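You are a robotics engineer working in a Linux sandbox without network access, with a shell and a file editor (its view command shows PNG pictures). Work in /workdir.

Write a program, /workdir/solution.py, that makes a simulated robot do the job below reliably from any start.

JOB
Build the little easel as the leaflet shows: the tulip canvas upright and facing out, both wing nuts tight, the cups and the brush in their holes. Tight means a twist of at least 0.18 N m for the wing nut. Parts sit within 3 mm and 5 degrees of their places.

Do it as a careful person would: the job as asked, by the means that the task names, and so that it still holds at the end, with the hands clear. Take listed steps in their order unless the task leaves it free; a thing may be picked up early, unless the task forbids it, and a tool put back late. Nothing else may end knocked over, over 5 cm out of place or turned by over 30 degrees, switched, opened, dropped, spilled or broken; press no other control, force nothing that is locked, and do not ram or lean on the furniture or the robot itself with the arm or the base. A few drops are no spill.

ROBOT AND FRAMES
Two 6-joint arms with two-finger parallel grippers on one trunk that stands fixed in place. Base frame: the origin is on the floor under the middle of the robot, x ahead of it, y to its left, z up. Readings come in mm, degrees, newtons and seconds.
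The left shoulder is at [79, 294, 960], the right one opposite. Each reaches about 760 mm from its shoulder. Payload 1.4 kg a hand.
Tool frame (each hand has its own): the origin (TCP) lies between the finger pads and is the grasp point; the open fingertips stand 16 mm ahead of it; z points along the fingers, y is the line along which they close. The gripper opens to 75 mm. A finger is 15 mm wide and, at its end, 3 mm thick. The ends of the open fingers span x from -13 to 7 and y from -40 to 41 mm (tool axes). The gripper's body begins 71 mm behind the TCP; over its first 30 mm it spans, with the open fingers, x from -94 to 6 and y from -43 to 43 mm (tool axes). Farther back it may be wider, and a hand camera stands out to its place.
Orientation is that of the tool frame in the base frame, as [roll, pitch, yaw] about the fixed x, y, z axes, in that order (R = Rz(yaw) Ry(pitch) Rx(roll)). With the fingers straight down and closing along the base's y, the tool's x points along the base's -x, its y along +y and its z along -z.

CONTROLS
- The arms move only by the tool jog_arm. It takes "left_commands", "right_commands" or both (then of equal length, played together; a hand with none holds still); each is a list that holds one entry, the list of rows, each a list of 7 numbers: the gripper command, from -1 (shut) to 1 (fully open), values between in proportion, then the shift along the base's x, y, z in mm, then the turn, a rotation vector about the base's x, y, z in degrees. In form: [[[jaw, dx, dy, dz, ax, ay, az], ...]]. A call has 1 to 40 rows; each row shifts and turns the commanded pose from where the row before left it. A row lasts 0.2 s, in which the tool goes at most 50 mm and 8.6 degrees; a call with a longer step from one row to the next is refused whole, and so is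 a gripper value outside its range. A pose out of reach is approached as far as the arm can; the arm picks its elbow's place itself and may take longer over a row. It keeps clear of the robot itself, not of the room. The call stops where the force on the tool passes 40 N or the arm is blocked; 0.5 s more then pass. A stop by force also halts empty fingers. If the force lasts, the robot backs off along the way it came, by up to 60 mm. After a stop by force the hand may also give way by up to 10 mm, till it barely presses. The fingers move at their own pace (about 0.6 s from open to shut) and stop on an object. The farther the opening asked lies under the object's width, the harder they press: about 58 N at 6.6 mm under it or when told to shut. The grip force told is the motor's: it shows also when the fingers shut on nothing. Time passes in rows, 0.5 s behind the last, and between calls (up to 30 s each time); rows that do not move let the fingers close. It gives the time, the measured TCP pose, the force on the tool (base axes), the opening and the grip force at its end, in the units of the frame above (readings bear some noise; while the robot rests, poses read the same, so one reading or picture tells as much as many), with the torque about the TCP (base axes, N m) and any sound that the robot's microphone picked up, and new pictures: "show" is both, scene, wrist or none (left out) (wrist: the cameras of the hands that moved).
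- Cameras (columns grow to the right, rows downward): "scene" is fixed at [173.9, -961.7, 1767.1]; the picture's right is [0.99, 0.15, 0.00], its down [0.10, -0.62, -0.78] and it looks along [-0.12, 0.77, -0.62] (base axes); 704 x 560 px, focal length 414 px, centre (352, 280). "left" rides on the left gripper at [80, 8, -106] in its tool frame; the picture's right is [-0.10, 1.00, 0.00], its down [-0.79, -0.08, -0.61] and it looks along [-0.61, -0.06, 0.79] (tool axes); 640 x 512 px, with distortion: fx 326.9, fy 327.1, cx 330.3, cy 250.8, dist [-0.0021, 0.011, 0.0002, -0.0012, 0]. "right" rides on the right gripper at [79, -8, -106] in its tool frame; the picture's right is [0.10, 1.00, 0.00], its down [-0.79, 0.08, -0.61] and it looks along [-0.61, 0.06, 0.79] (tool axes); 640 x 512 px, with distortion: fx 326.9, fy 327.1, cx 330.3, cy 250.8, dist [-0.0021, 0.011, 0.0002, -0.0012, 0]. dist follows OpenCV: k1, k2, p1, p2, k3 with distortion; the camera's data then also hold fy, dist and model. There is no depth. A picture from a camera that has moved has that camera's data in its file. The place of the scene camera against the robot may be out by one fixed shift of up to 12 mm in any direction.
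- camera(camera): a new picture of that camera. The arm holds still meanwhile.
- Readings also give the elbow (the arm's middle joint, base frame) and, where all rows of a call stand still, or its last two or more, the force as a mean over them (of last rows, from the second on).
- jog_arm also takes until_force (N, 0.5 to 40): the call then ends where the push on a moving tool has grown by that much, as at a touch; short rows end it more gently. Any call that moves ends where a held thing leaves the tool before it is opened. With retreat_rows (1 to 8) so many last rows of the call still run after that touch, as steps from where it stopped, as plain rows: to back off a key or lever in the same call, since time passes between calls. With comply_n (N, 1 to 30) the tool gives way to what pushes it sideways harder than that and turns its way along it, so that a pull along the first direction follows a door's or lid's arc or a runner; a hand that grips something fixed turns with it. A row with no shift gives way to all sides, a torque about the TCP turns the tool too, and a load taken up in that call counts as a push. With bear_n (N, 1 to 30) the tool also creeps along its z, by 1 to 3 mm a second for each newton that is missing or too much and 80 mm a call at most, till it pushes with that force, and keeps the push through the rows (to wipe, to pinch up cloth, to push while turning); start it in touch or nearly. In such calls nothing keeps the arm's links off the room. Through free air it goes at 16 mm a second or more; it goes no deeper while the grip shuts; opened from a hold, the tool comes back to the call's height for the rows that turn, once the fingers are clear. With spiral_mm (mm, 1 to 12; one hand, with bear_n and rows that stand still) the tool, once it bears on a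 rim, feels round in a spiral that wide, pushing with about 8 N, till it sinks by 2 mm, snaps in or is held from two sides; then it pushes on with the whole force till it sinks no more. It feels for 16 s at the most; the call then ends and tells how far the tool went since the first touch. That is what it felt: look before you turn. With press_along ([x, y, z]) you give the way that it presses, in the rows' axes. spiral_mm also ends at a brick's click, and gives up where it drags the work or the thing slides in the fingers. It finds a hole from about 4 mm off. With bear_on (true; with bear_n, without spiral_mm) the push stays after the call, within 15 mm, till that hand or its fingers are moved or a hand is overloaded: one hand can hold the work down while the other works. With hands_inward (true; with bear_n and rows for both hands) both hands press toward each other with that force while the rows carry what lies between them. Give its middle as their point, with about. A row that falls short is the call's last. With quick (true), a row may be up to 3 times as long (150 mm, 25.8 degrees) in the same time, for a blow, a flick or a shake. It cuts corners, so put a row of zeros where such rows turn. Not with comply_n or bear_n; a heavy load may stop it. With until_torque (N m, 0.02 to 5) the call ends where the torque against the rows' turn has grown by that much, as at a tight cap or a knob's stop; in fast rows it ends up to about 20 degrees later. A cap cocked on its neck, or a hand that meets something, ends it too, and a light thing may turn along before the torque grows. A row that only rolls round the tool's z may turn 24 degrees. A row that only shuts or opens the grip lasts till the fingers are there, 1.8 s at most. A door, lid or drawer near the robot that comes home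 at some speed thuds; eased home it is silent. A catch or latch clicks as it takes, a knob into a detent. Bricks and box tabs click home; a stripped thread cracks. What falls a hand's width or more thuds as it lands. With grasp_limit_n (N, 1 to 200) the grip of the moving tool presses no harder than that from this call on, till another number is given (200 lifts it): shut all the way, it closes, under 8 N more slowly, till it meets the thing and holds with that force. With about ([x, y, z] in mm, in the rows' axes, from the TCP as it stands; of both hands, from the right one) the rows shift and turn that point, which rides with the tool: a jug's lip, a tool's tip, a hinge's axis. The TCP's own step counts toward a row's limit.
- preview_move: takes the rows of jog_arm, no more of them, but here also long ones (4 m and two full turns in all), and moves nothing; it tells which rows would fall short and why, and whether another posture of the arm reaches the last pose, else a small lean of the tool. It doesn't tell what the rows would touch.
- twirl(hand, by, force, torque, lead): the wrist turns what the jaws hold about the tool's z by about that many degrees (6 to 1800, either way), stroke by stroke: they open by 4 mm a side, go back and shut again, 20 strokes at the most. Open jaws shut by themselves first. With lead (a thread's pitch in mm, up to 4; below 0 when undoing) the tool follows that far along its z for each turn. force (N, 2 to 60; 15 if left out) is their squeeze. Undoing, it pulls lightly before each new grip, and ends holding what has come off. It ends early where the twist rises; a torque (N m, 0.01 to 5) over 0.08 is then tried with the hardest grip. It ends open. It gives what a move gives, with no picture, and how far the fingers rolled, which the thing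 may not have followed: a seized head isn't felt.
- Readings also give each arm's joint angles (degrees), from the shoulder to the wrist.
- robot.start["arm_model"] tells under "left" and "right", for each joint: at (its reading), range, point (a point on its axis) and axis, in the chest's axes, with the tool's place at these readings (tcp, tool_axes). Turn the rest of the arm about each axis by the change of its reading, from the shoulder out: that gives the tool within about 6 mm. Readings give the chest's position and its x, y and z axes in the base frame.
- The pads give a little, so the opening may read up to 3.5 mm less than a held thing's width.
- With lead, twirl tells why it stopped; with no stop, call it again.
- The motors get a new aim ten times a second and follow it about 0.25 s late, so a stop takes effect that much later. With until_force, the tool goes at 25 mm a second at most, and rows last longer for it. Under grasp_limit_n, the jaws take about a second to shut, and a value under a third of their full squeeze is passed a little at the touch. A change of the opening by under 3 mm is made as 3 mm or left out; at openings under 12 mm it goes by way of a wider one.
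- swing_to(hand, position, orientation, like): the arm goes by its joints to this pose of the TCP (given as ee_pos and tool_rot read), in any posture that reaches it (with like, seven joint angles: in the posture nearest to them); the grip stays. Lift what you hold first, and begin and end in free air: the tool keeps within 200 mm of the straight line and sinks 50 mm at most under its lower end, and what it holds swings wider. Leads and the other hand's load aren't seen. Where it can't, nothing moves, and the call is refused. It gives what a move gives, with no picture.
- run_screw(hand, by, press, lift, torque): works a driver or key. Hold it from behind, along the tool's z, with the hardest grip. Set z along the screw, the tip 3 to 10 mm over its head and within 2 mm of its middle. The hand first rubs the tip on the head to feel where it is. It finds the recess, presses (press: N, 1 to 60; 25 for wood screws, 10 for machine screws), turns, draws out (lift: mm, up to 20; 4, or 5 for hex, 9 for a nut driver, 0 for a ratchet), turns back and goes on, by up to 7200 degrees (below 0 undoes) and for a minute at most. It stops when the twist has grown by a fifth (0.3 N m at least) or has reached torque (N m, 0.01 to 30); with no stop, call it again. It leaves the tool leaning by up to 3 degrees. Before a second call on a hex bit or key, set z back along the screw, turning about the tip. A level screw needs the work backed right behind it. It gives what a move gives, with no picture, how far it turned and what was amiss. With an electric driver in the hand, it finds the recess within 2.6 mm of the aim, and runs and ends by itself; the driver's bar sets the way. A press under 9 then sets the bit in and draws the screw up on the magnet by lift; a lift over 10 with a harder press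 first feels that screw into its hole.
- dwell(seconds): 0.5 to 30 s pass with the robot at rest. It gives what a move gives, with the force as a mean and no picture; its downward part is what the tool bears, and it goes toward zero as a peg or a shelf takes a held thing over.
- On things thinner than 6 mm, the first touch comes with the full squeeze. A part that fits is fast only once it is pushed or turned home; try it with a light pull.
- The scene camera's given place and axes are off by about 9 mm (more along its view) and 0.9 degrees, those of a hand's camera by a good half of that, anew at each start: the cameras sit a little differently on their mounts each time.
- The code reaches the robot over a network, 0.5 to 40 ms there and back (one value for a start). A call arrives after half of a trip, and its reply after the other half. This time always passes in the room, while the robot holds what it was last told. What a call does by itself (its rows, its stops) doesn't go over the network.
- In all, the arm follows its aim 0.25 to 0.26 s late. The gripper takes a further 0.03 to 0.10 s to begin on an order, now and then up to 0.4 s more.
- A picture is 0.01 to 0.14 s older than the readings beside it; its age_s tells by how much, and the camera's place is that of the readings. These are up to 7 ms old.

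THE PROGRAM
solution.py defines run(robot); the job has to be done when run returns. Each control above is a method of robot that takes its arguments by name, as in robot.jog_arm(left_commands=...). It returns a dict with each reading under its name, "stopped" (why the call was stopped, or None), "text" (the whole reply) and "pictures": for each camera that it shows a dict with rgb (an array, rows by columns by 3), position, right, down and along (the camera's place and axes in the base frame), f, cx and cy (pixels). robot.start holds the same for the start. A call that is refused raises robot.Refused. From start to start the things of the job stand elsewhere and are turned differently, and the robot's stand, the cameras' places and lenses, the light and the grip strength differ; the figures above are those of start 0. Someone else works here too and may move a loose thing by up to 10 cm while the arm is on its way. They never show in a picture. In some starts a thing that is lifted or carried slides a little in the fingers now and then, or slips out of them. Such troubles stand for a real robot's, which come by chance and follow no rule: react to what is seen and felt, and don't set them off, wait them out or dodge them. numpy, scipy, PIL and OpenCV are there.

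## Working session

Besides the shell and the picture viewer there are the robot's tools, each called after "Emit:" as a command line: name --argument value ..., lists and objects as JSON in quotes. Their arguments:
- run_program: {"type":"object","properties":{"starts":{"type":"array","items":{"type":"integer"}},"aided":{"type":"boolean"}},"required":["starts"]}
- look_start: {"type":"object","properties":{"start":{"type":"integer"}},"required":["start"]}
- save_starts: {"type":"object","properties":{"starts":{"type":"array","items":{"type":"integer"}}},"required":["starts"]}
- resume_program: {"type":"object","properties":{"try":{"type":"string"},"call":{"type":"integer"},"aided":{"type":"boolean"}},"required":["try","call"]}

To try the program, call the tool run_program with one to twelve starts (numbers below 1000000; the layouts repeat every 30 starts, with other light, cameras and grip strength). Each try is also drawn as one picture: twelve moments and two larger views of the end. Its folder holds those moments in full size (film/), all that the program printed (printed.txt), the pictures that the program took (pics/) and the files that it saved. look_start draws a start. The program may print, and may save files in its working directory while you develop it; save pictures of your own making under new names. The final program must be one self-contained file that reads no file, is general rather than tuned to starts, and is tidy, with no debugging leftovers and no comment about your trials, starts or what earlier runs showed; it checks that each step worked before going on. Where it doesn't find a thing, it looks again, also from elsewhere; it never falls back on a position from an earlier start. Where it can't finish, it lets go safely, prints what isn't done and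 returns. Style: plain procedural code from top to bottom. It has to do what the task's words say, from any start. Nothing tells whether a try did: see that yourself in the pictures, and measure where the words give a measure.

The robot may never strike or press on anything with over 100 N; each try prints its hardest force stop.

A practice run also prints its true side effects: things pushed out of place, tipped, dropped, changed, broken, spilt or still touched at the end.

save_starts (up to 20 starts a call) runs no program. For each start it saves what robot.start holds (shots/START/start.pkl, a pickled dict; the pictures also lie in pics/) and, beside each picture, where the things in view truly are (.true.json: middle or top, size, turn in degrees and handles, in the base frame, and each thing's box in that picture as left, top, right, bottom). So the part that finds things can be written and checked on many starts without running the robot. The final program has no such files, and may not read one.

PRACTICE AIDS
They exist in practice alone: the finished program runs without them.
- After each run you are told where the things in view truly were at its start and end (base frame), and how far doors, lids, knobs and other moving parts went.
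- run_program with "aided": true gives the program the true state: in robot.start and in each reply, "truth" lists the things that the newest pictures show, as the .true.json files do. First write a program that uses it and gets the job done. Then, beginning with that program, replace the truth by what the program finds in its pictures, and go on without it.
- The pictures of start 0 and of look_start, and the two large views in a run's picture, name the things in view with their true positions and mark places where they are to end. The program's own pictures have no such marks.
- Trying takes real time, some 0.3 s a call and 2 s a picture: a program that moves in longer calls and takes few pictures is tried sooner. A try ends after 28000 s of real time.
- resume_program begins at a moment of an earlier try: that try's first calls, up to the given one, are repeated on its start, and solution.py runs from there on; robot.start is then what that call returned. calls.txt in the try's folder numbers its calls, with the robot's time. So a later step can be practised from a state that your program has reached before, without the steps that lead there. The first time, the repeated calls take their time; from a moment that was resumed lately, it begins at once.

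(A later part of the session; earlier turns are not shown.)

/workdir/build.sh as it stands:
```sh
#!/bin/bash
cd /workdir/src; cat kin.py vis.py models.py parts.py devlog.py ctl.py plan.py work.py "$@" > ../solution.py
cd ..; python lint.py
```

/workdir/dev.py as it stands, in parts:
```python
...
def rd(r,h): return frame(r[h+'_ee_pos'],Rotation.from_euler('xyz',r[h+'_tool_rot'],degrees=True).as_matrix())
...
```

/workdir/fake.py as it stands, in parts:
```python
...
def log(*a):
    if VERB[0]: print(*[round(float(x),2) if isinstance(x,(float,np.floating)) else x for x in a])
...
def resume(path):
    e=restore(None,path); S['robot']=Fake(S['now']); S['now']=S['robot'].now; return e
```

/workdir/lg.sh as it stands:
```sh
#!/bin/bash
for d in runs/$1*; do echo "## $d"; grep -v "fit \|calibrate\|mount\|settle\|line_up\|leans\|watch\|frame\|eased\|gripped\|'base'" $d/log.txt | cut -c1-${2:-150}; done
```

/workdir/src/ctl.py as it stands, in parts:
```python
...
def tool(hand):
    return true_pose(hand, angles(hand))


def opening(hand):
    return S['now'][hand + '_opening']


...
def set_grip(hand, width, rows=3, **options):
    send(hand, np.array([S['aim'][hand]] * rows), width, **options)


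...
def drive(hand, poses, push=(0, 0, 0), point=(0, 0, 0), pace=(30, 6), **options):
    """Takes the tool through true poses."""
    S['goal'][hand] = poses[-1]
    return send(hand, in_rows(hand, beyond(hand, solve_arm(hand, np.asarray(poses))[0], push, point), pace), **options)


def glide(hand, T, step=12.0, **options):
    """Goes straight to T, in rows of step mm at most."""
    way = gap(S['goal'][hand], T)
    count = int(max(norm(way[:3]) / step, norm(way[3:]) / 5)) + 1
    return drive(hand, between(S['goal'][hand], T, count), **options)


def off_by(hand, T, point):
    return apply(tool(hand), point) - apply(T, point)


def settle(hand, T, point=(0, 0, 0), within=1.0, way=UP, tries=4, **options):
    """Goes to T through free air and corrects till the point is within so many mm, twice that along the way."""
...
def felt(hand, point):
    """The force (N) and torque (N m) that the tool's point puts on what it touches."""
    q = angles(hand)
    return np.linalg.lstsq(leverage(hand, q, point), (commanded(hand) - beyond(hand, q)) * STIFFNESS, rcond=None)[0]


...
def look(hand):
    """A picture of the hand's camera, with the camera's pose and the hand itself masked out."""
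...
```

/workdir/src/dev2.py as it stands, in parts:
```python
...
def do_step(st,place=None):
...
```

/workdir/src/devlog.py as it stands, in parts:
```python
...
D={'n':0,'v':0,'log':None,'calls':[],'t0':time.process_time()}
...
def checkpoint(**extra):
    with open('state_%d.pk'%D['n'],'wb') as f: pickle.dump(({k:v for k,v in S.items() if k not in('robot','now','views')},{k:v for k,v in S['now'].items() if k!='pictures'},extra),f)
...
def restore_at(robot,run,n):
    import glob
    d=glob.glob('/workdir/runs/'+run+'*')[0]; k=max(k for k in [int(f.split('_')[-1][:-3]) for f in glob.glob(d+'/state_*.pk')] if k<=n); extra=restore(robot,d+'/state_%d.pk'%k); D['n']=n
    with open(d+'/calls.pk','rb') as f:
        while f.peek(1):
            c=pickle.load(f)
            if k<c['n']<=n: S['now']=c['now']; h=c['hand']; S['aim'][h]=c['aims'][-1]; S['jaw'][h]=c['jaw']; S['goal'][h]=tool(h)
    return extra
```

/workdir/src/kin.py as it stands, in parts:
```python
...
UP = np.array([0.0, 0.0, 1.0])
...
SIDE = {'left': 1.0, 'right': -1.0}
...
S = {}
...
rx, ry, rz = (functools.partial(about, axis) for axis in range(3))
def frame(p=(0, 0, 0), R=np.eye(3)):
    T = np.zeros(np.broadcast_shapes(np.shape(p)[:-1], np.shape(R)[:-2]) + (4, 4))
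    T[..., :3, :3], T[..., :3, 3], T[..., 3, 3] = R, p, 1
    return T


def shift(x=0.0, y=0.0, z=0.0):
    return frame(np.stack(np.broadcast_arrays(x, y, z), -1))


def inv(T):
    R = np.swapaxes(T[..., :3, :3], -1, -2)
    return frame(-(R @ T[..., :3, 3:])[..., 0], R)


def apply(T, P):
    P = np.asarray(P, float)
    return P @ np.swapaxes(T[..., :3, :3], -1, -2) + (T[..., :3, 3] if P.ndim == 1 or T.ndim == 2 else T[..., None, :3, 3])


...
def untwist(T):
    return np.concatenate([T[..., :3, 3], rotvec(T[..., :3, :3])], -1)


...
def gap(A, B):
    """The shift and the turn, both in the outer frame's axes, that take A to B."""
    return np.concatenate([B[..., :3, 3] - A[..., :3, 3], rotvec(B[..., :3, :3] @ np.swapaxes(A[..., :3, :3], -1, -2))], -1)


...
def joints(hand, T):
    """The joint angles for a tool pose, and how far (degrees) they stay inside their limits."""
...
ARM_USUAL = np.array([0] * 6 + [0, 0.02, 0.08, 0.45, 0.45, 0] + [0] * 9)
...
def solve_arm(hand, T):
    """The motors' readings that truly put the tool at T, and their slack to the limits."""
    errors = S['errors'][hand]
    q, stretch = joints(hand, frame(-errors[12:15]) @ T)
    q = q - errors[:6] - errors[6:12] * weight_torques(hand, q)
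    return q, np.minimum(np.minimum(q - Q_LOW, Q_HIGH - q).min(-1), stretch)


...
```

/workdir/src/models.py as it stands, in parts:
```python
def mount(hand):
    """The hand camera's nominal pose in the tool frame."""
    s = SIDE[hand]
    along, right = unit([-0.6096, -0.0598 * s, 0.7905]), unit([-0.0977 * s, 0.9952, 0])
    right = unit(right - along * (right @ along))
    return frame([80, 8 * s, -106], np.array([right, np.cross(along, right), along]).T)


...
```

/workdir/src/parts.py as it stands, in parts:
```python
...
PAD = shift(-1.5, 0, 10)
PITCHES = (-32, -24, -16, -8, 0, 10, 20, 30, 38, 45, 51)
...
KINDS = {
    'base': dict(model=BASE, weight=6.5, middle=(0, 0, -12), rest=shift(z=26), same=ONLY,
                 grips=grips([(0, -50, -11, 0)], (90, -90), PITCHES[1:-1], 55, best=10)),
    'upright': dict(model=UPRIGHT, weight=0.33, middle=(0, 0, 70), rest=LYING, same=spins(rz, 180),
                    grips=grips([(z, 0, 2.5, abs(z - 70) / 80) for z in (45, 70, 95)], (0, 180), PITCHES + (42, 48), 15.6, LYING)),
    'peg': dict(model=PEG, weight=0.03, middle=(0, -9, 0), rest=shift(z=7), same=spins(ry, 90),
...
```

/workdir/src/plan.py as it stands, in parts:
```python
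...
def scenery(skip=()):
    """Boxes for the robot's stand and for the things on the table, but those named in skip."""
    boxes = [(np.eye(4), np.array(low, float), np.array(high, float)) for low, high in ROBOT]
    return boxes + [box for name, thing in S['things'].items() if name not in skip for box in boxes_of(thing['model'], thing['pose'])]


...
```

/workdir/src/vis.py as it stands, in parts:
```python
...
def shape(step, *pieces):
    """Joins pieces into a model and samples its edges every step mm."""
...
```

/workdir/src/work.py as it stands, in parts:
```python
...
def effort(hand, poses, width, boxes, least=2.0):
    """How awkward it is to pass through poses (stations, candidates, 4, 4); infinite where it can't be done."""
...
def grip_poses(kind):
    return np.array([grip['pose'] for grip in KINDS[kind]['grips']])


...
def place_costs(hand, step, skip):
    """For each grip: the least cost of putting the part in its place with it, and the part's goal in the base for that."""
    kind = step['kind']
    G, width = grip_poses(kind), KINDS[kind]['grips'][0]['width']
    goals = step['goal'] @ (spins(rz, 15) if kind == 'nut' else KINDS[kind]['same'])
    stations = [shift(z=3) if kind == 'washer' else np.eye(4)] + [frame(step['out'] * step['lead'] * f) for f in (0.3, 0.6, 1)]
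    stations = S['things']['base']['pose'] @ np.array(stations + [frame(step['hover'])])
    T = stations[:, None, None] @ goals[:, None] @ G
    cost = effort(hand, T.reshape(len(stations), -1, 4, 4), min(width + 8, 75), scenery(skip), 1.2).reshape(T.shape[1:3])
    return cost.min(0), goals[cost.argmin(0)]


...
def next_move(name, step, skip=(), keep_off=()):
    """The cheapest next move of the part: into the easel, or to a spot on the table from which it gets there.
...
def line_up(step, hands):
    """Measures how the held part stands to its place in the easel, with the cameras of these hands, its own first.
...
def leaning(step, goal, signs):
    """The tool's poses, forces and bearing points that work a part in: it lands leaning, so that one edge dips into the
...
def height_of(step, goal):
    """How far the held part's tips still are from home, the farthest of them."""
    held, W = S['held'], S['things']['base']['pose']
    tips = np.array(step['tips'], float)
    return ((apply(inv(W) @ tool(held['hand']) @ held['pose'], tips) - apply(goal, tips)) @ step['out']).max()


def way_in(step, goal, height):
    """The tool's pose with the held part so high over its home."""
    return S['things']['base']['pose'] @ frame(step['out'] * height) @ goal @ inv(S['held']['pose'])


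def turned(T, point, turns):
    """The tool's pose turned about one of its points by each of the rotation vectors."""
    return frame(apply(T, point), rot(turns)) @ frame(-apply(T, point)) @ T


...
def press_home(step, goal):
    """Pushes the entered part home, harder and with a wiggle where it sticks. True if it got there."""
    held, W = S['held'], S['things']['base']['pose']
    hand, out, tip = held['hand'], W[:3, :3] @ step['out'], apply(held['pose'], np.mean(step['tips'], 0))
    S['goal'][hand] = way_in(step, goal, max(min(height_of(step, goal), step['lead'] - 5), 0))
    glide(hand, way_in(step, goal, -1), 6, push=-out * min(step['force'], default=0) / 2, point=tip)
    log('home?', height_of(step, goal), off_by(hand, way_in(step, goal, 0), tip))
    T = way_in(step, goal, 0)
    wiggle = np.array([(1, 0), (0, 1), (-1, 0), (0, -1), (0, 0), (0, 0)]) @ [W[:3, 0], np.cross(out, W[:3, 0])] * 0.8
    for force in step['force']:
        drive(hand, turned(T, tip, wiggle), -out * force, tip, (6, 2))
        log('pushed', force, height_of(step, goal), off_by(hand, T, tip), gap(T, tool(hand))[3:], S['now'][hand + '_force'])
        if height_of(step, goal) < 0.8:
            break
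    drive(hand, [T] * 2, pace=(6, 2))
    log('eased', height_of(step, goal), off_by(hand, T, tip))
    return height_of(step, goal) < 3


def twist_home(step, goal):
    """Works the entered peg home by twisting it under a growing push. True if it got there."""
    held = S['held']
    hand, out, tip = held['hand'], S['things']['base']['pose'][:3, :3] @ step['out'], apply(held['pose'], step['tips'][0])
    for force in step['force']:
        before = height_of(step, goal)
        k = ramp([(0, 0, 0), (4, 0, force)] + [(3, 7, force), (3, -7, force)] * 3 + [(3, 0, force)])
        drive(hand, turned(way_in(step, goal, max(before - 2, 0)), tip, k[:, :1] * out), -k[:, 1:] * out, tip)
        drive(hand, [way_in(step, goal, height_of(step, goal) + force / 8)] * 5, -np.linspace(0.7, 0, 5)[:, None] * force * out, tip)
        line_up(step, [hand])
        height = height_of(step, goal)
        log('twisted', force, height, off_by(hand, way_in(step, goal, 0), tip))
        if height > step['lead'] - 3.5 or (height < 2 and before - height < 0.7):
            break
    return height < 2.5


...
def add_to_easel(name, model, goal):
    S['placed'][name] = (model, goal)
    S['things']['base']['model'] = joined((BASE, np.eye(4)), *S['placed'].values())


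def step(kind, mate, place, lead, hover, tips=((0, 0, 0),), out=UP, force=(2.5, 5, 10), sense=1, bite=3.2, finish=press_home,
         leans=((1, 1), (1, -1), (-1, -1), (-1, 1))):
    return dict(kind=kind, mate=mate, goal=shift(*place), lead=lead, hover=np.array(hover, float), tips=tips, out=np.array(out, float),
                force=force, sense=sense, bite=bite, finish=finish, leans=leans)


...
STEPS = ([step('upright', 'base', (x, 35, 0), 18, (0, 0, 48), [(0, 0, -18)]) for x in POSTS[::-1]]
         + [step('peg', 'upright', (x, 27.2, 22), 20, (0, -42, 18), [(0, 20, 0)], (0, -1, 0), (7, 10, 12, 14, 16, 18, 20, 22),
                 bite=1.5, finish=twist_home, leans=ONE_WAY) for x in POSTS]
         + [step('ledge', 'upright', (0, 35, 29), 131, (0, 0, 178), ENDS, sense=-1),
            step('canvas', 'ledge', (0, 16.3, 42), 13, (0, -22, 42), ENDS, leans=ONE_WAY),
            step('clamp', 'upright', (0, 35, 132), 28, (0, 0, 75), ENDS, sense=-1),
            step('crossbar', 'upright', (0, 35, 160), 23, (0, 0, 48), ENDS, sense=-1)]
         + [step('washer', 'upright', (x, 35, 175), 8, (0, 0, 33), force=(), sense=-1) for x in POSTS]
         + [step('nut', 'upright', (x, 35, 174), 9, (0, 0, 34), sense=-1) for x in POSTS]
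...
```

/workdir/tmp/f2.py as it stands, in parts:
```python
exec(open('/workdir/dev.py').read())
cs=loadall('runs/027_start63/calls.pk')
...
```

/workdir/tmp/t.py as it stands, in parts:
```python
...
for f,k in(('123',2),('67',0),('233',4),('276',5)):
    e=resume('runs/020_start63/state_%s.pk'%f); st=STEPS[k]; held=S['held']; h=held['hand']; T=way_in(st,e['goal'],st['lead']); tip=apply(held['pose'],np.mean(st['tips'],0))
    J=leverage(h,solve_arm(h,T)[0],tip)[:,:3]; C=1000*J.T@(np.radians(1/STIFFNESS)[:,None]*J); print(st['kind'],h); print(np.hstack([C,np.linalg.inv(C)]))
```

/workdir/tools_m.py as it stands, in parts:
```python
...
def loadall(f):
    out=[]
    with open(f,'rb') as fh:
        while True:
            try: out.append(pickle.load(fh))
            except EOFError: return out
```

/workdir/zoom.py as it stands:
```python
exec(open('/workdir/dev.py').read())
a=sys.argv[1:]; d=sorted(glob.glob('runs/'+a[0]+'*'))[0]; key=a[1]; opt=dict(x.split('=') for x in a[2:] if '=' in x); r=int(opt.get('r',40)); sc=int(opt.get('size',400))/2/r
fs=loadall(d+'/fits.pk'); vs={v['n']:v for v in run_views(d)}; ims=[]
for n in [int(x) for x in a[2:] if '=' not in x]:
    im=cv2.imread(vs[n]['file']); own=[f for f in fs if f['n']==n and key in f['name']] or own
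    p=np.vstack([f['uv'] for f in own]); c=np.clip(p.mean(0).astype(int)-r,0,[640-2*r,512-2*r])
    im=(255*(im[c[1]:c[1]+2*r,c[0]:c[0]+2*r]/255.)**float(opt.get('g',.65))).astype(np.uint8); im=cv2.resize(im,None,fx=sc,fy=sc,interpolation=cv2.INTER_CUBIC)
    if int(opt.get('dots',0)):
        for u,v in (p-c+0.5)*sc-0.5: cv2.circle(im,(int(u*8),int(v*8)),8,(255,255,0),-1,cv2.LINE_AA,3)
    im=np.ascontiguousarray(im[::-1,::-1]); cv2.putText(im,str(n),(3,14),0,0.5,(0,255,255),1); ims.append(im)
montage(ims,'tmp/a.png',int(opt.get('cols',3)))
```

Emit:
resume_program --try "020_start63" --call 108 --aided true

```text
start 63: the program ran to its end; ended at 630 s after 231 calls; force stops 0; side effects: none; picture: runs/029_start63/film.png
truly, at the start (base frame, mm): easel base middle [443.0, -30.0, 753.0], turned -92.0 degrees; canvas ledge middle [437.0, -279.0, 753.0], turned 79.0 degrees; tulip canvas middle [525.0, 210.0, 790.0], turned -90.0 degrees; canvas clamp middle [593.0, 126.0, 746.0], turned 76.0 degrees; easel crossbar middle [580.0, -169.0, 746.0], turned -71.0 degrees; red paintbrush middle [515.0, -230.0, 809.0], turned -90.0 degrees; easel upright middle [347.0, 257.0, 748.0], turned 94.0 degrees; ledge peg middle [445.0, 149.0, 747.0], turned -40.0 degrees; washer middle [515.0, -285.0, 757.0], turned -90.0 degrees; dipper cup middle [279.0, -216.0, 761.0], turned 87.0 degrees; easel upright middle [249.0, 245.0, 748.0], turned 89.0 degrees; ledge peg middle [596.0, -57.0, 747.0], turned -142.0 degrees; washer middle [515.0, -330.0, 757.0], turned -90.0 degrees; dipper cup middle [350.0, -314.0, 761.0], turned 113.0 degrees; wing nut middle [275.0, -273.0, 748.0], turned 11.0 degrees; wing nut middle [323.0, 77.0, 748.0], turned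 -180.0 degrees
truly, at the end (base frame, mm): easel base middle [488.0, -28.0, 753.0], turned -80.0 degrees; canvas ledge middle [513.0, -24.0, 807.0], turned -80.0 degrees; tulip canvas middle [503.0, -21.0, 853.0], turned -80.0 degrees; canvas clamp middle [596.0, 126.0, 746.0], turned 78.0 degrees; easel crossbar middle [600.0, -166.0, 746.0], turned -89.0 degrees; easel upright middle [532.0, -76.0, 848.0], turned 100.0 degrees; ledge peg middle [504.0, 30.0, 788.0], turned -79.0 degrees; dipper cup middle [279.0, -216.0, 761.0], turned 87.0 degrees; easel upright middle [513.0, 32.0, 848.0], turned 100.0 degrees; ledge peg middle [523.0, -77.0, 788.0], turned -81.0 degrees; dipper cup middle [350.0, -314.0, 761.0], turned 113.0 degrees; wing nut middle [275.0, -273.0, 748.0], turned 11.0 degrees; wing nut middle [323.0, 77.0, 748.0], turned -180.0 degrees; leaflet middle [754.0, 34.0, 873.0], turned -91.0 degrees
trouble no plan
calls 339 cpu 19.030000101000002
```

```bash
cd /workdir; ./lg.sh 029 130
```

```text
## runs/029_start63
[108] === MOVE peg 1 left 2.81 0.0 True
[120] hold 6.37 [ 66.73 -19.44  -0.  ] [ 0.07  0.28 -0.96]
[128] entered? 0 0.79 [-2.01  1.94 -1.31]
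[136] entered? 1 -1.07 [-0.26 -0.2   1.72]
[143] entered? 2 -1.99 [0.74 1.22 1.64]
[146] twisted 7 14.09 [-14.08   0.13   1.34]
[149] twisted 10 9.66 [-9.68 -0.37  0.86]
[152] slid in the hand 0.5 0.81 [ 0.86 -0.   -0.26 -0.03  5.42  0.04]
[152] twisted 12 8.37 [-8.15 -0.24 -2.84]
[155] twisted 14 5.49 [-5.52 -0.05  0.19]
[158] easel moved [ 2.41  1.41 -0.27]
[158] twisted 16 1.56 [-1.6  -0.21  0.6 ]
[161] easel moved [ 4.   -1.86 -2.4 ]
[161] twisted 18 1.2 [-1.19  0.79  1.17]
[168]   TRUTH ledge peg [-54.42  25.35  22.  ] yaw 1.0 tilt 2 [781.0, 795.0]
[169] === MOVE peg 2 right 15.49 45 False
[179] TROUBLE the fingers missed the peg 2
[183] refresh peg 2 True
[183] === MOVE peg 2 right 15.5 45 False
[194] TROUBLE the fingers missed the peg 2
[198] refresh peg 2 True
[198] === MOVE peg 2 right 15.45 45 False
[214] === MOVE peg 2 right 2.54 0.0 True
[225] easel moved [ 1.32 -1.17 -0.62]
[225] hold 6.27 [-81.52  -6.64   0.  ] [ 0.16 -0.2  -0.97]
[232] entered? 0 -3.74 [ 2.42 -0.88  0.49]
[235] twisted 7 11.57 [-11.58   0.4    1.02]
[238] twisted 10 8.41 [-8.39  0.66  1.08]
[241] twisted 12 6.52 [-6.5   0.64  0.78]
[244] easel moved [2.12 2.07 1.82]
[244] twisted 14 0.73 [-0.77 -0.48  1.73]
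[247] easel moved [ 5.85 -0.92  1.76]
[247] twisted 16 -0.91 [ 0.88 -0.98  4.73]
[250] easel moved [7.77 0.26 3.04]
[250] twisted 18 -2.01 [ 2.03 -1.21  7.16]
[253] easel moved [11.1   0.37  4.4 ]
[253] slid in the hand 0.44 0.7 [ 1.13 -0.76  3.96 -0.08 -2.34 -0.59]
[253] twisted 20 -4.05 [ 4.25 -1.17  4.82]
[256] easel moved [10.28 -0.19  4.13]
[256] twisted 22 -7.91 [ 8.25 -1.42  5.39]
[263]   TRUTH ledge peg [-54.51  24.84  22.  ] yaw 2.0 tilt 2 [781.0, 795.0]
[263]   TRUTH ledge peg [54.33 25.96 22.  ] yaw -1.0 tilt 2 [781.0, 796.0]
[264] === MOVE ledge right 9.28 0.0 False
[279] === MOVE ledge left 3.68 0.0 True
[298] entered? 0 -19.46 [ -3.17   4.52 -16.04]
[299] home? -2.15 [-1.23 -0.05 -2.32]
[300] pushed 2.5 -2.76 [-1.8  -0.19 -2.86] [-0.27  0.93 -0.15] [2.1, -0.8, 0.6]
[306]   TRUTH canvas ledge [-0.76 24.5  42.  ] yaw 0.0 tilt 0 [795.0, 821.0]
[307] === MOVE canvas left 2.87 0.0 True
[325] easel moved [-1.54  2.57  0.63]
[329] entered? 0 -7.88 [-4.1   3.67 -5.26]
[330] home? 1.96 [-2.34  2.19  1.37]
[331] pushed 2.5 1.65 [-2.36  1.59  1.05] [ 0.55  0.48 -0.23] [0.4, -0.6, 2.0]
[332] pushed 5 0.33 [-3.34  0.92 -0.36] [ 0.66  0.33 -0.41] [-7.9, 4.1, 1.9]
[338]   TRUTH tulip canvas [-4.29 15.99 87.  ] yaw 0.0 tilt 1 [808.0, 899.0]
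[339] === MOVE crossbar left inf 0.0 True
[339] TROUBLE no plan
```

```bash
cd /workdir && cat > tmp/f3.py <<'EOF'
exec(open('/workdir/dev.py').read())
for d in ('runs/029_start63','runs/020_start63'):
  cs=loadall(d+'/calls.pk')
  for h in SIDE:
    print(d,h,' '.join('%d:%s'%(c['n'],gap(rd(c['now'],h),c['aims'][2])[:3].round(0).astype(int).tolist()) for c in cs if c['hand']==h and c['jaw']==1 and c['rows']>8).replace(', ',','))
EOF
python tmp/f3.py; grep "gripped\|fit peg" runs/029*/log.txt | cut -c1-120 | head -20
```

```text
runs/029_start63 left 110:[0,0,-1] 169:[0,0,1] 265:[0,-1,0] 281:[1,-2,-1] 307:[0,-2,0] 309:[1,-4,-1] 339:[-2,0,0]
runs/029_start63 right 109:[-1,-1,2] 170:[-2,0,-3] 264:[0,1,2] 266:[0,1,-2] 280:[0,0,-1] 290:[1,0,-2] 308:[1,1,0] 319:[0,1,-1]
runs/020_start63 left 2:[1,1,1] 13:[0,0,0] 17:[2,1,0] 21:[-1,1,1] 41:[0,1,-2] 43:[0,1,-3] 45:[0,1,1] 47:[-1,1,2] 55:[-1,-1,0] 81:[-2,1,2] 83:[0,-1,0] 108:[-2,0,1] 110:[0,0,-1] 146:[0,0,1] 188:[-2,0,-1] 206:[-1,2,1] 231:[0,-1,0] 291:[-2,1,-1]
runs/020_start63 right 1:[1,-1,2] 32:[0,0,0] 36:[1,-1,0] 40:[0,0,1] 48:[0,-2,0] 50:[-1,1,-2] 52:[-1,0,0] 54:[-1,-1,2] 65:[0,1,1] 82:[0,0,1] 93:[-1,0,-2] 109:[-2,-1,3] 121:[0,1,1] 147:[0,1,4] 205:[0,-1,2] 207:[-1,0,0] 222:[0,1,0] 261:[-2,-1,1] 274:[1,2,0]
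[111]   fit peg 1 n 102 sup 0.85 [-2.78 -3.05 -0.52 -0.03  0.01 -0.38]
[117] gripped peg 1 12.7 51.3 [ 0.03  0.78 -0.94]
[171]   fit peg 2 n 153 sup 0.84 [-0.66 -0.63 -1.55  0.17 -0.03  0.46]
[177] gripped peg 2 24.1 51.1 [ 0.14 -0.51  0.75]
[185]   fit peg 2 n 153 sup 0.81 [-0.11 -1.92 -1.51  0.21 -0.    0.69]
[192] gripped peg 2 23.9 50.6 [ 0.13  0.04 -0.69]
[200]   fit peg 2 n 153 sup 0.82 [-0.67 -0.12 -1.72  0.15 -0.02  0.39]
[206] gripped peg 2 13.0 50.7 [ 1.51  0.56 -0.52]
[216]   fit peg 2 n 131 sup 0.81 [ 9.87 -3.24  0.77  0.22  0.11 -0.07]
[222] gripped peg 2 12.7 50.9 [ 0.73 -0.83  0.67]
[272] gripped ledge 50.4 50.7 [ 0.3   0.07 -0.01]
[286] gripped ledge 50.6 50.7 [-0.25  0.46  0.52]
[316] gripped canvas 11.1 50.9 [-0.42 -0.22 -0.23]
```

```bash
cd /workdir && ls runs/029*/state*; python - <<'EOF'
s=open('/workdir/src/work.py').read()
s=s.replace("""    stations = S['things']['base']['pose'] @ np.array(stations + [frame(step['hover'])])
    T = stations[:, None, None] @ goals[:, None] @ G
    cost = effort(hand, T.reshape(len(stations), -1, 4, 4), min(width + 8, 75), scenery(skip), 1.2).reshape(T.shape[1:3])
""","""    stations += [frame(step['hover'])]
    if kind == 'nut':
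        stations += [step['goal'] @ shift(z=z) @ rz(turn) @ inv(step['goal']) for z in (1, 10) for turn in (6, -45, -96)]
    T = (S['things']['base']['pose'] @ np.array(stations))[:, None, None] @ goals[:, None] @ G
    cost = effort(hand, T.reshape(len(stations), -1, 4, 4), min(width + 8, 75), scenery(skip), 1.2).reshape(T.shape[1:3])
""")
s=s.replace("""        if height > step['lead'] - 3.5 or (height < 2 and before - height < 0.7):""","""        if height > step['lead'] - 3.5 or height + max(before - height, 0) / 2 < 1.8 or height < 0:""")
s=s.replace("[(3, 7, force), (3, -7, force)] * 3 + [(3, 0, force)]","[(3, 8, force), (3, -8, force)] * 5 + [(3, 0, force)]")
s=s.replace("(7, 10, 12, 14, 16, 18, 20, 22)","(7, 9, 10, 11, 11, 12, 12, 13, 14, 15, 16, 18)")
open('/workdir/src/work.py','w').write(s)
EOF
cat > src/t5.py <<'EOF'
def run(robot):
    restore_at(robot,'029_start63',169)
    try:
        for st in STEPS[7:10]: do_step(st)
        do_step(STEPS[10],lambda *a:None)
    except Trouble as e: print('trouble',e); log('TROUBLE',e)
    print('calls',D['n'],'cpu',time.process_time()-D['t0'])
EOF
./build.sh dev2.py t5.py
cat > tmp/r2.py <<'EOF'
exec(open('/workdir/fake.py').read())
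resume('runs/029_start63/state_169.pk')
for st in STEPS[7:]:
    for n,t in S['things'].items():
        if t['kind']==st['kind']:
            m=next_move(n,st); print(n,st['goal'][0,3],m['hand'],round(m['cost'],1),m['askew'],'goal' in m)
    add_to_easel(st['kind']+' %d'%len(S['placed']),KINDS[st['kind']]['model'],st['goal'])
EOF
python tmp/r2.py
```

```text
runs/029_start63/state_123.pk
runs/029_start63/state_169.pk
runs/029_start63/state_228.pk
runs/029_start63/state_264.pk
runs/029_start63/state_292.pk
runs/029_start63/state_307.pk
runs/029_start63/state_321.pk
runs/029_start63/state_339.pk
crossbar 0.0 right 11.9 16 False
washer 1 -55.0 right 3.3 0.0 True
washer 2 -55.0 right 3.0 0.0 True
washer 1 55.0 right 2.9 0.0 True
washer 2 55.0 right 2.6 0.0 True
nut 1 -55.0 left inf 0.0 True
nut 2 -55.0 left inf 0.0 True
nut 1 55.0 left inf 0.0 True
nut 2 55.0 left inf 0.0 True
cup 1 -45.0 right 1.2 0.0 True
cup 2 -45.0 right 1.1 0.0 True
cup 1 45.0 right 1.1 0.0 True
cup 2 45.0 right 1.1 0.0 True
brush 103.0 right 0.6 0.0 True
```

```bash
cd /workdir && cat > tmp/n1.py <<'EOF'
exec(open('/workdir/fake.py').read())
S.update(errors={h:ARM_USUAL.copy() for h in SIDE},mount={h:mount(h) for h in SIDE})
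G=grip_poses('nut'); yaws=np.arange(-180,180,3.)
print('pitch ',*['%5d'%p for p in PITCHES])
for r in range(340,640,30):
    out=[]
    for g in G:
        sl=np.min([solve_arm('left',shift(60+r,300,z)@rz(yaws)@g)[1] for z in (941,951)],0)
        ok=sl>3; best=0; run=0
        for o in np.r_[ok,ok]:
            run=run+1 if o else 0; best=max(best,run)
        out.append(min(best*3,360))
    print('r',r,*['%5d'%o for o in out])
T=shift(60+500,300,941)@rz(np.array([-60,-45,-30,0,30,45,60]))@G[7]
print(solve_arm('left',T))
EOF
python tmp/n1.py
```

```text
pitch    -32   -24   -16    -8     0    10    20    30    38    45    51
r 340    51    54    60    81   243   231   219   195   183   177   171
r 370    45    48    51    60   243   231   201   189   177   171   165
r 400    39    39    39    45    69   219   189   177   171   165   165
r 430    33    33    30    27    24   159   165   165   165   165   159
r 460    27    24    24    15     0     0   141   153   153   159   153
r 490    21    18    12     0     0     0    87   135   147   147   147
r 520    15     9     3     0     0     0     0    93   123   129   135
r 550     3     0     0     0     0     0     0    33    93   111   123
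r 580     0     0     0     0     0     0     0     0    51    87   105
r 610     0     0     0     0     0     0     0     0     0    51    81
(array([[ -5.36,  47.02,  42.67,  76.05,  62.87, -62.09],
       [ -4.48,  39.6 ,  56.14,  62.89,  67.58, -45.37],
       [ -3.23,  35.07,  64.17,  54.11,  74.04, -29.56],
       [ -0.  ,  31.71,  70.07,  47.32,  90.  ,   0.  ],
       [  3.23,  35.07,  64.17,  54.11, 105.96,  29.56],
       [  4.48,  39.6 ,  56.14,  62.89, 112.42,  45.37],
       [  5.36,  47.02,  42.67,  76.05, 117.13,  62.09]]), array([ 6.26, 15.65, 22.84, 28.85, 22.84, 15.65,  6.26]))
```

```bash
cd /workdir && python - <<'EOF'
s=open('/workdir/src/work.py').read()
s=s.replace("""[shift(z=3) if kind == 'washer' else np.eye(4)] + [frame(step['out'] * step['lead'] * f) for f in (0.3, 0.6, 1)]""",
"""[frame(step['out'] * height) for height in np.linspace(4 * (kind == 'washer'), step['lead'], 4)]""")
s=s.replace("""step('washer', 'upright', (x, 35, 175), 8, (0, 0, 33), force=(), sense=-1)""","""step('washer', 'upright', (x, 35, 172), 11, (0, 0, 36), sense=-1, finish=drop_home)""")
s=s.replace('''def twist_home(step, goal):''','''def drop_home(step, goal):
    """Lowers the threaded washer till the fingertips are just over the crossbar."""
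    hand = S['held']['hand']
    S['goal'][hand] = way_in(step, goal, height_of(step, goal))
    glide(hand, way_in(step, goal, 3), 2)
    log('home?', height_of(step, goal), off_by(hand, way_in(step, goal, 3), PAD[:3, 3]))
    return height_of(step, goal) < 6.5


def twist_home(step, goal):''')
s=s.replace("-out * min(step['force'], default=0) / 2","-out * step['force'][0] / 2")
open('/workdir/src/work.py','w').write(s)
EOF
./build.sh dev2.py t5.py; python tmp/r2.py
```

```text
crossbar 0.0 right 11.9 16 False
washer 1 -55.0 right 3.6 0.0 True
washer 2 -55.0 right 3.4 0.0 True
washer 1 55.0 right 3.2 0.0 True
washer 2 55.0 right 2.9 0.0 True
nut 1 -55.0 right 7.8 0.0 False
nut 2 -55.0 left 6.9 0.0 False
nut 1 55.0 right 7.8 0.0 False
nut 2 55.0 left 6.8 0.0 False
cup 1 -45.0 right 1.2 0.0 True
cup 2 -45.0 right 1.1 0.0 True
cup 1 45.0 right 1.1 0.0 True
cup 2 45.0 right 1.1 0.0 True
brush 103.0 right 0.6 0.0 True
```

Emit:
resume_program --try "029_start63" --call 169 --aided true

```text
start 63: the program ran to its end; ended at 562 s after 149 calls; force stops 0; side effects: hframe nut1 is still touched; picture: runs/030_start63/film.png
truly, at the start (base frame, mm): easel base middle [443.0, -30.0, 753.0], turned -92.0 degrees; canvas ledge middle [437.0, -279.0, 753.0], turned 79.0 degrees; tulip canvas middle [525.0, 210.0, 790.0], turned -90.0 degrees; canvas clamp middle [593.0, 126.0, 746.0], turned 76.0 degrees; easel crossbar middle [580.0, -169.0, 746.0], turned -71.0 degrees; red paintbrush middle [515.0, -230.0, 809.0], turned -90.0 degrees; easel upright middle [347.0, 257.0, 748.0], turned 94.0 degrees; ledge peg middle [445.0, 149.0, 747.0], turned -40.0 degrees; washer middle [515.0, -285.0, 757.0], turned -90.0 degrees; dipper cup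 middle [279.0, -216.0, 761.0], turned 87.0 degrees; easel upright middle [249.0, 245.0, 748.0], turned 89.0 degrees; ledge peg middle [596.0, -57.0, 747.0], turned -142.0 degrees; washer middle [515.0, -330.0, 757.0], turned -90.0 degrees; dipper cup middle [350.0, -314.0, 761.0], turned 113.0 degrees; wing nut middle [275.0, -273.0, 748.0], turned 11.0 degrees; wing nut middle [323.0, 77.0, 748.0], turned -180.0 degrees
truly, at the end (base frame, mm): easel base middle [451.0, -30.0, 753.0], turned -95.0 degrees; canvas ledge middle [437.0, -279.0, 753.0], turned 79.0 degrees; tulip canvas middle [525.0, 210.0, 790.0], turned -90.0 degrees; canvas clamp middle [593.0, 126.0, 746.0], turned 76.0 degrees; easel crossbar middle [486.0, -33.0, 932.0], turned -95.0 degrees; red paintbrush middle [515.0, -230.0, 809.0], turned -90.0 degrees; easel upright middle [481.0, -88.0, 849.0], turned 85.0 degrees; ledge peg middle [481.0, 22.0, 788.0], turned -94.0 degrees; washer middle [481.0, -88.0, 939.0], turned -44.0 degrees; easel upright middle [491.0, 22.0, 849.0], turned 85.0 degrees; ledge peg middle [596.0, -57.0, 747.0], turned -142.0 degrees; washer middle [491.0, 21.0, 939.0], turned -5.0 degrees; wing nut middle [490.0, 21.0, 984.0], turned -169.0 degrees; leaflet middle [754.0, 34.0, 873.0], turned -91.0 degrees
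calls 318 cpu 9.064738243
```

```bash
cd /workdir; ./lg.sh 030 130; ls runs/030*/state*
```

```text
## runs/030_start63
[169] === MOVE crossbar right 11.91 16 False
[185] === MOVE crossbar right 2.15 0.0 True
[197] easel moved [ 1.65 -0.02 -0.71]
[202] entered? 0 0.43 [1.67 3.63 2.66]
[210] entered? 1 -10.31 [-3.02 -2.34 -8.64]
[211] home? 0.64 [-0.64  1.31  0.38]
[212] pushed 2.5 0.06 [-2.12  0.78 -0.09] [0.18 0.28 0.11] [1.7, 0.4, 1.6]
[218]   TRUTH easel crossbar [ -0.97  34.04 166.  ] yaw 0.0 tilt 0 [926.0, 938.0]
[219] === MOVE washer 2 right 3.39 0.0 True
[237] slid in the hand 0.49 0.96 [-2.94 -0.1  -1.12 -0.02 -1.24  0.01]
[241] entered? 0 -0.41 [2.05 0.03 3.34]
[249] entered? 1 -6.89 [-2.17 -1.98 -3.15]
[250] home? 3.86 [-0.11 -1.16  0.85]
[255]   TRUTH washer [-54.29  35.4  173.  ] yaw 90.0 tilt 0 [938.0, 940.0]
[256] === MOVE washer 1 right 3.17 0.0 True
[275] entered? 0 -0.29 [0.98 0.42 2.8 ]
[283] entered? 1 -7.46 [-0.94 -1.46 -4.38]
[284] home? 3.78 [0.74 0.12 0.79]
[289]   TRUTH washer [ 55.16  34.94 173.  ] yaw 51.0 tilt 0 [938.0, 940.0]
[289]   TRUTH washer [-54.29  35.4  173.  ] yaw 90.0 tilt 0 [938.0, 940.0]
[290] === MOVE nut 2 left 6.96 0.0 False
[305] === MOVE nut 2 left 2.61 0.0 True
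runs/030_start63/state_197.pk
runs/030_start63/state_219.pk
runs/030_start63/state_233.pk
runs/030_start63/state_256.pk
runs/030_start63/state_269.pk
runs/030_start63/state_290.pk
runs/030_start63/state_318.pk
```

```bash
cd /workdir && cat > src/t6.py <<'EOF'
def run(robot):
    e=restore_at(robot,'030',318); st=STEPS[10]; goal=e['goal']; hands=e['hands']
    h=hands[0]; held=S['held']
    def rep(tag):
        line_up(st,hands); X=inv(S['things']['base']['pose']@goal)@tool(h)@held['pose']; log('R',tag,untwist(X),felt(h,apply(held['pose'],(0,0,0))),[(t['name'][:3],t['centre'],t['yaw'],t['tilt']) for t in D['truth'] if t['name'] in('wing nut','washer') and t['centre'][2]>900 and t['centre'][1]>0],[l for l in S['now']['text'].split('\n') if 'ound' in l])
    for n in range(4):
        settle(h,way_in(st,goal,15),apply(held['pose'],(0,0,0)),1.5,UP,2); rep('over')
        poses,forces,points=leaning(st,goal,st['leans'][n]); settle(h,poses[0],points[0],1.0,UP,3); drive(h,poses[1:],forces[1:],points[1:]); rep('leaned')
        drive(h,[tool(h)]*2)
    settle(h,way_in(st,goal,15),apply(held['pose'],(0,0,0)),1.5,UP,2); rep('over'); c=apply(held['pose'],(0,0,0))
    settle(h,way_in(st,goal,11),c,.6,UP,6); rep('near')
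    drive(h,way_in(st,goal,np.array([10,9,8.5,8.5,8.5])[:,None]),-UP*np.array([0,0,0,1,2])[:,None],c); rep('pressed'); checkpoint(goal=goal,hands=hands)
    for a in (0,-45):
        drive(h,turned(way_in(st,goal,8),c,np.linspace(a-5,a-45,9)[:,None]*UP),-UP*2,c); rep('turned')
    checkpoint(goal=goal,hands=hands)
EOF
./build.sh dev2.py t6.py
```

```text
(no output)
```

Emit:
resume_program --try "030_start63" --call 318 --aided true

```text
start 63: the program crashed; ended at 575 s after 12 calls; force stops 0; side effects: hframe nut1 is still touched; picture: runs/031_start63/film.png
truly, at the start (base frame, mm): easel base middle [443.0, -30.0, 753.0], turned -92.0 degrees; canvas ledge middle [437.0, -279.0, 753.0], turned 79.0 degrees; tulip canvas middle [525.0, 210.0, 790.0], turned -90.0 degrees; canvas clamp middle [593.0, 126.0, 746.0], turned 76.0 degrees; easel crossbar middle [580.0, -169.0, 746.0], turned -71.0 degrees; red paintbrush middle [515.0, -230.0, 809.0], turned -90.0 degrees; easel upright middle [347.0, 257.0, 748.0], turned 94.0 degrees; ledge peg middle [445.0, 149.0, 747.0], turned -40.0 degrees; washer middle [515.0, -285.0, 757.0], turned -90.0 degrees; dipper cup middle [279.0, -216.0, 761.0], turned 87.0 degrees; easel upright middle [249.0, 245.0, 748.0], turned 89.0 degrees; ledge peg middle [596.0, -57.0, 747.0], turned -142.0 degrees; washer middle [515.0, -330.0, 757.0], turned -90.0 degrees; dipper cup middle [350.0, -314.0, 761.0], turned 113.0 degrees; wing nut middle [275.0, -273.0, 748.0], turned 11.0 degrees; wing nut middle [323.0, 77.0, 748.0], turned -180.0 degrees
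truly, at the end (base frame, mm): easel base middle [451.0, -30.0, 753.0], turned -95.0 degrees; canvas ledge middle [437.0, -279.0, 753.0], turned 79.0 degrees; tulip canvas middle [525.0, 210.0, 790.0], turned -90.0 degrees; canvas clamp middle [593.0, 126.0, 746.0], turned 76.0 degrees; easel crossbar middle [486.0, -31.0, 937.0], turned -94.0 degrees; red paintbrush middle [515.0, -230.0, 809.0], turned -90.0 degrees; easel upright middle [481.0, -87.0, 849.0], turned 85.0 degrees; washer middle [481.0, -86.0, 940.0], turned -41.0 degrees; easel upright middle [490.0, 23.0, 858.0], turned 86.0 degrees; ledge peg middle [596.0, -57.0, 747.0], turned -142.0 degrees; washer middle [490.0, 23.0, 949.0], turned -8.0 degrees; wing nut middle [490.0, 24.0, 963.0], turned -168.0 degrees; leaflet middle [754.0, 34.0, 873.0], turned -91.0 degrees
Traceback (most recent call last):
  File "solution.py", line 1655, in run
    settle(h,way_in(st,goal,15),apply(held['pose'],(0,0,0)),1.5,UP,2); rep('over')
                                                                       ~~~^^^^^^^^
  File "solution.py", line 1653, in rep
    line_up(st,hands); X=inv(S['things']['base']['pose']@goal)@tool(h)@held['pose']; log('R',tag,untwist(X),felt(h,apply(held['pose'],(0,0,0))),[(t['name'][:3],t['centre'],t['yaw'],t['tilt']) for t in D['truth'] if t['name'] in('wing nut','washer') and t['centre'][2]>900 and t['centre'][1]>0],[l for l in S['now']['text'].split('\n') if 'ound' in l])
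    ~~~~~~~^^^^^^^^^^
  File "solution.py", line 1351, in line_up
    raise Trouble('the easel is not where it was')
<run_path>.Trouble: the easel is not where it was
```

```bash
cd /workdir && grep -v "fit mate\|fit nut\|line_up" runs/031*/log.txt | cut -c1-250; python zoom.py 031 nut 320 321 325 326 329 330 r=45 size=400 cols=4
```

```text
[319]   settle [ 0.2   0.71 -0.19]
[321]   fit easel n 364 sup 0.6 [ 0.29  3.14 -0.36  0.11  0.06  0.24]
[321]   fit easel n 387 sup 0.75 [-0.94 -0.39 -0.19 -0.06  0.22  0.41]
[321]   fit held nut 2 n 132 sup 0.76 [ 0.03 -0.16  0.31 -0.54  0.06 -0.5 ]
[321] R over [-1.42 -0.61 15.35  0.13  0.18  0.66] [ 0.09  0.09  0.06 -0.02  0.01 -0.09] [('was', [491.0, 21.0, 939.0], -6.0, 0), ('win', [489.0, 20.0, 964.0], -169.0, 1)] []
[322]   settle [ 0.51 -0.04  1.72]
[325]   fit easel n 323 sup 0.54 [-5.8   4.12  1.14 -0.43  0.14 -1.09]
[325]   fit easel n 383 sup 0.71 [-0.12  0.83 -0.61 -0.07 -0.04  1.09]
[325] easel moved [-0.12  0.83  1.09]
[325]   fit held nut 2 n 128 sup 0.68 [ 0.   -0.04  0.41 -0.43  0.07 -0.48]
[325] R leaned [ 0.64  0.42  6.42  0.18 -0.18 -0.91] [ 6.46 -7.65  2.65  1.55  2.35  1.22] [('was', [490.0, 23.0, 939.0], -8.0, 0), ('win', [491.0, 23.0, 954.0], -169.0, 1)] []
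[328]   settle [-0.73  0.36 -2.59] [0.13 0.85 0.9 ]
[330]   fit easel n 365 sup 0.37 [-0.32 -0.42 -0.7  -0.35 -0.1   3.16]
[330]   fit easel n 394 sup 0.5 [ 1.6   1.49  3.25  1.85 -0.73  1.17]
count mismatch 7 6Traceback (most recent call last):
  File "/workdir/zoom.py", line 5, in <module>
    im=cv2.imread(vs[n]['file']); own=[f for f in fs if f['n']==n and key in f['name']] or own
                  ~~^^^
KeyError: 326
```

```bash
cd /workdir && cat > tmp/f4.py <<'EOF'
exec(open('/workdir/dev.py').read())
for c in loadall(glob.glob('runs/'+sys.argv[1]+'*/calls.pk')[0]):
    h=c['hand']; n=c['now']; q=joints(h,rd(n,h))[0]; cmd=joints(h,c['aims'])[0]
    print(c['n'],h,c['rows'],q,cmd[2]-q,n[h+'_force'],n[h+'_ft_torque'],n[h+'_opening'],n['stopped'],[l for l in n['text'].split('\n') if ':' not in l or 'ound' in l])
EOF
python tmp/f4.py 031; python zoom.py 031 nut 320 321 324 325 329 330 r=45 size=400 cols=3
```

```text
319 left 2 [ 41.76  29.82  73.87  42.14 123.07  38.89] [ 0.02 -0.08 -0.06 -0.15 -0.18 -0.3 ] [0.1, -1.4, 0.7] [0.05, 0.04, 0.07] 12.7 None []
322 left 2 [ 41.87  37.66  59.47  54.61 123.7   38.2 ] [ 0.1   0.24 -0.18  0.11  0.16 -0.41] [-2.4, 2.0, -2.3] [-0.05, -0.01, -0.02] 12.7 None []
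323 left 35 [ 41.35  29.09  77.64  38.28 122.67  38.02] [ 0.15  0.97 -0.4   1.55 -0.58 -0.11] [-4.0, 4.5, -1.6] [-0.03, -0.17, 0.06] 12.7 None []
326 left 2 [ 41.47  29.14  77.44  38.38 122.78  38.14] [-0.12 -0.11  0.16 -0.18 -0.06 -0.12] [2.3, -2.4, 0.5] [0.0, 0.02, -0.04] 12.7 None []
327 left 1 [ 41.47  29.09  76.14  40.33 122.95  39.37] [ 0.01  0.23 -1.08  0.76  0.11 -0.14] [-0.7, 1.6, -2.0] [-0.05, -0.07, -0.03] 12.7 None []
328 left 1 [ 41.33  29.37  74.81  41.58 122.84  39.32] [ 0.15  0.09 -0.26 -0.07  0.25 -0.16] [-3.9, 3.9, -2.6] [-0.02, -0.11, 0.03] 12.7 None []
count mismatch 7 6
```

View /workdir/runs/031_start63/film.png

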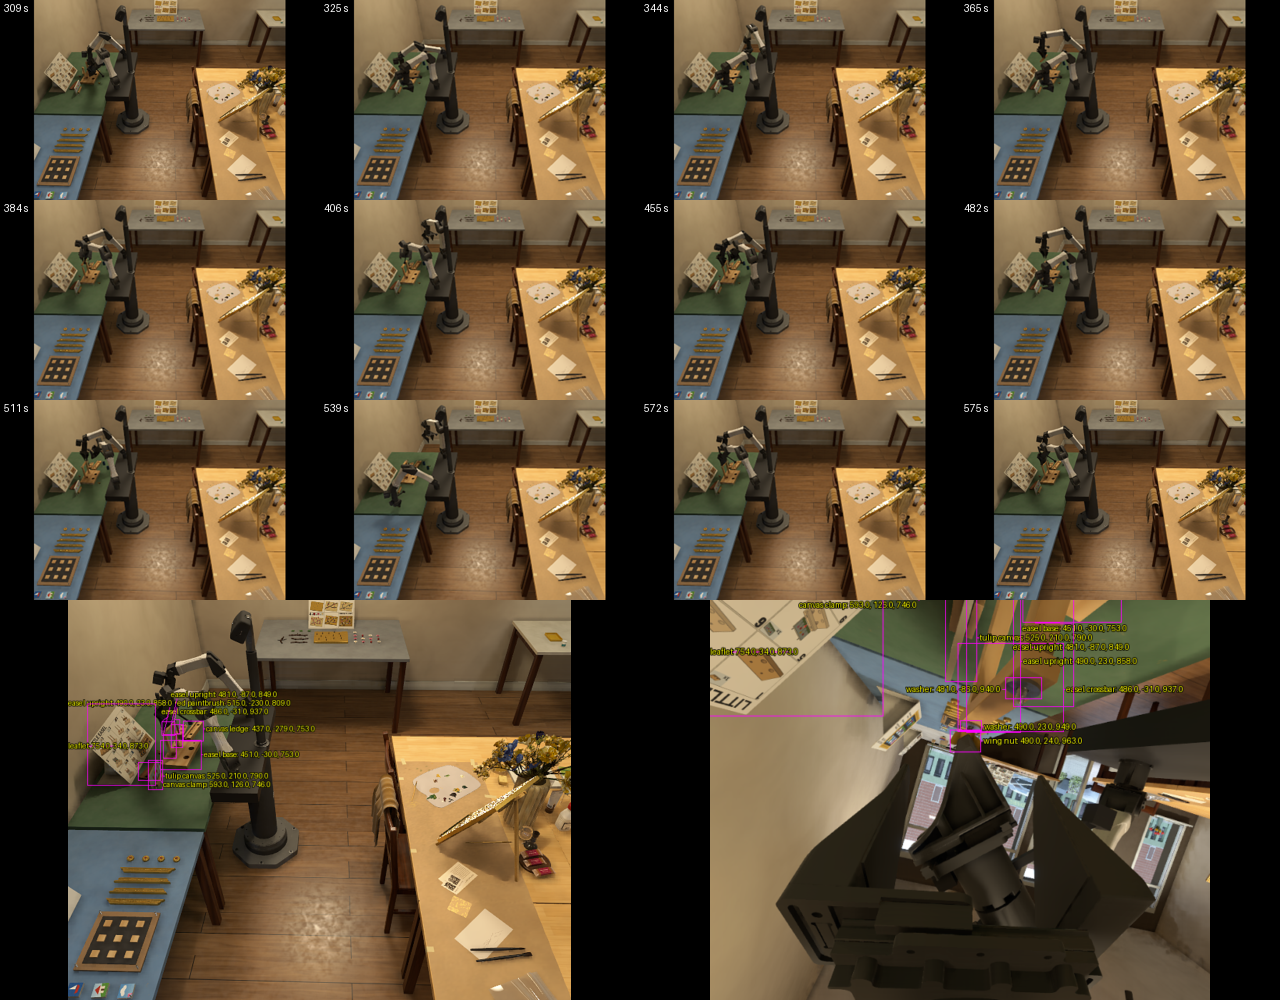

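```bash
cd /workdir && cat > src/t6.py <<'EOF'
def run(robot):
    e=restore_at(robot,'030',318); st=STEPS[10]; goal=e['goal']; hands=e['hands']
    h=hands[0]; held=S['held']; c=apply(held['pose'],(0,0,0))
    settle(h,way_in(st,goal,15),c,1.5,UP,2); line_up(st,hands); c=apply(held['pose'],(0,0,0))
    poses,forces,points=leaning(st,goal,st['leans'][0]); settle(h,poses[0],points[0],1.0,UP,3); drive(h,poses[1:],forces[1:],points[1:]); log('height',height_of(st,goal))
    checkpoint(goal=goal,hands=hands)
    def rep(tag):
        look(hands[1]); log(tag,[(t['name'][:3],t['centre'],t['yaw']) for t in D['truth'] if t['name'] in('wing nut','washer') and t['centre'][2]>900 and t['centre'][1]>0 or t['name']=='easel base'])
    T=way_in(st,goal,height_of(st,goal)); z0=apply(T,c)[2]
    for n in range(14):
        poses=turned(T,c,-UP*np.linspace(7.5,90,12)[:,None])
        ok=drive(h,poses,-UP*1,c,(30,8),until_torque=.15); g=gap(poses[-1],tool(h))
        log('turned',n,ok,opening(h),off_by(h,poses[-1],c),g[3:],apply(tool(h),c)[2]-z0,S['now'][h+'_ft_torque'],[l for l in S['now']['text'].split('\n') if ':' not in l or 'ound' in l])
        rep('truth')
        if not ok: break
        S['held']=None
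        drive(h,[poses[-1]]*3+list(poses[::-1])+[T],pace=(30,8),width=46); settle(h,T,c,1.5,UP,2); set_grip(h,0,2,grasp_limit_n=20); log('regrip',opening(h),off_by(h,T,c))
        if n%4==3: T=shift(z=-1)@T
    checkpoint(goal=goal,hands=hands,T=T,c=c)
EOF
./build.sh dev2.py t6.py
```

```text
(no output)
```

Emit:
resume_program --try "030_start63" --call 318 --aided true

```text
start 63: the program ran to its end; ended at 629 s after 33 calls; force stops 0; side effects: hframe washer1 is still touched; hframe nut1 is still touched; picture: runs/032_start63/film.png
truly, at the start (base frame, mm): easel base middle [443.0, -30.0, 753.0], turned -92.0 degrees; canvas ledge middle [437.0, -279.0, 753.0], turned 79.0 degrees; tulip canvas middle [525.0, 210.0, 790.0], turned -90.0 degrees; canvas clamp middle [593.0, 126.0, 746.0], turned 76.0 degrees; easel crossbar middle [580.0, -169.0, 746.0], turned -71.0 degrees; red paintbrush middle [515.0, -230.0, 809.0], turned -90.0 degrees; easel upright middle [347.0, 257.0, 748.0], turned 94.0 degrees; ledge peg middle [445.0, 149.0, 747.0], turned -40.0 degrees; washer middle [515.0, -285.0, 757.0], turned -90.0 degrees; dipper cup middle [279.0, -216.0, 761.0], turned 87.0 degrees; easel upright middle [249.0, 245.0, 748.0], turned 89.0 degrees; ledge peg middle [596.0, -57.0, 747.0], turned -142.0 degrees; washer middle [515.0, -330.0, 757.0], turned -90.0 degrees; dipper cup middle [350.0, -314.0, 761.0], turned 113.0 degrees; wing nut middle [275.0, -273.0, 748.0], turned 11.0 degrees; wing nut middle [323.0, 77.0, 748.0], turned -180.0 degrees
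truly, at the end (base frame, mm): easel base middle [451.0, -30.0, 753.0], turned -95.0 degrees; canvas ledge middle [437.0, -279.0, 753.0], turned 79.0 degrees; tulip canvas middle [525.0, 210.0, 790.0], turned -90.0 degrees; canvas clamp middle [593.0, 126.0, 746.0], turned 76.0 degrees; easel crossbar middle [487.0, -34.0, 932.0], turned -97.0 degrees; red paintbrush middle [515.0, -230.0, 809.0], turned -90.0 degrees; easel upright middle [481.0, -89.0, 849.0], turned 85.0 degrees; washer middle [481.0, -90.0, 939.0], turned -42.0 degrees; easel upright middle [492.0, 20.0, 849.0], turned 85.0 degrees; ledge peg middle [596.0, -57.0, 747.0], turned -142.0 degrees; washer middle [494.0, 20.0, 940.0], turned -9.0 degrees; wing nut middle [494.0, 19.0, 953.0], turned 150.0 degrees; leaflet middle [754.0, 34.0, 873.0], turned -91.0 degrees
```

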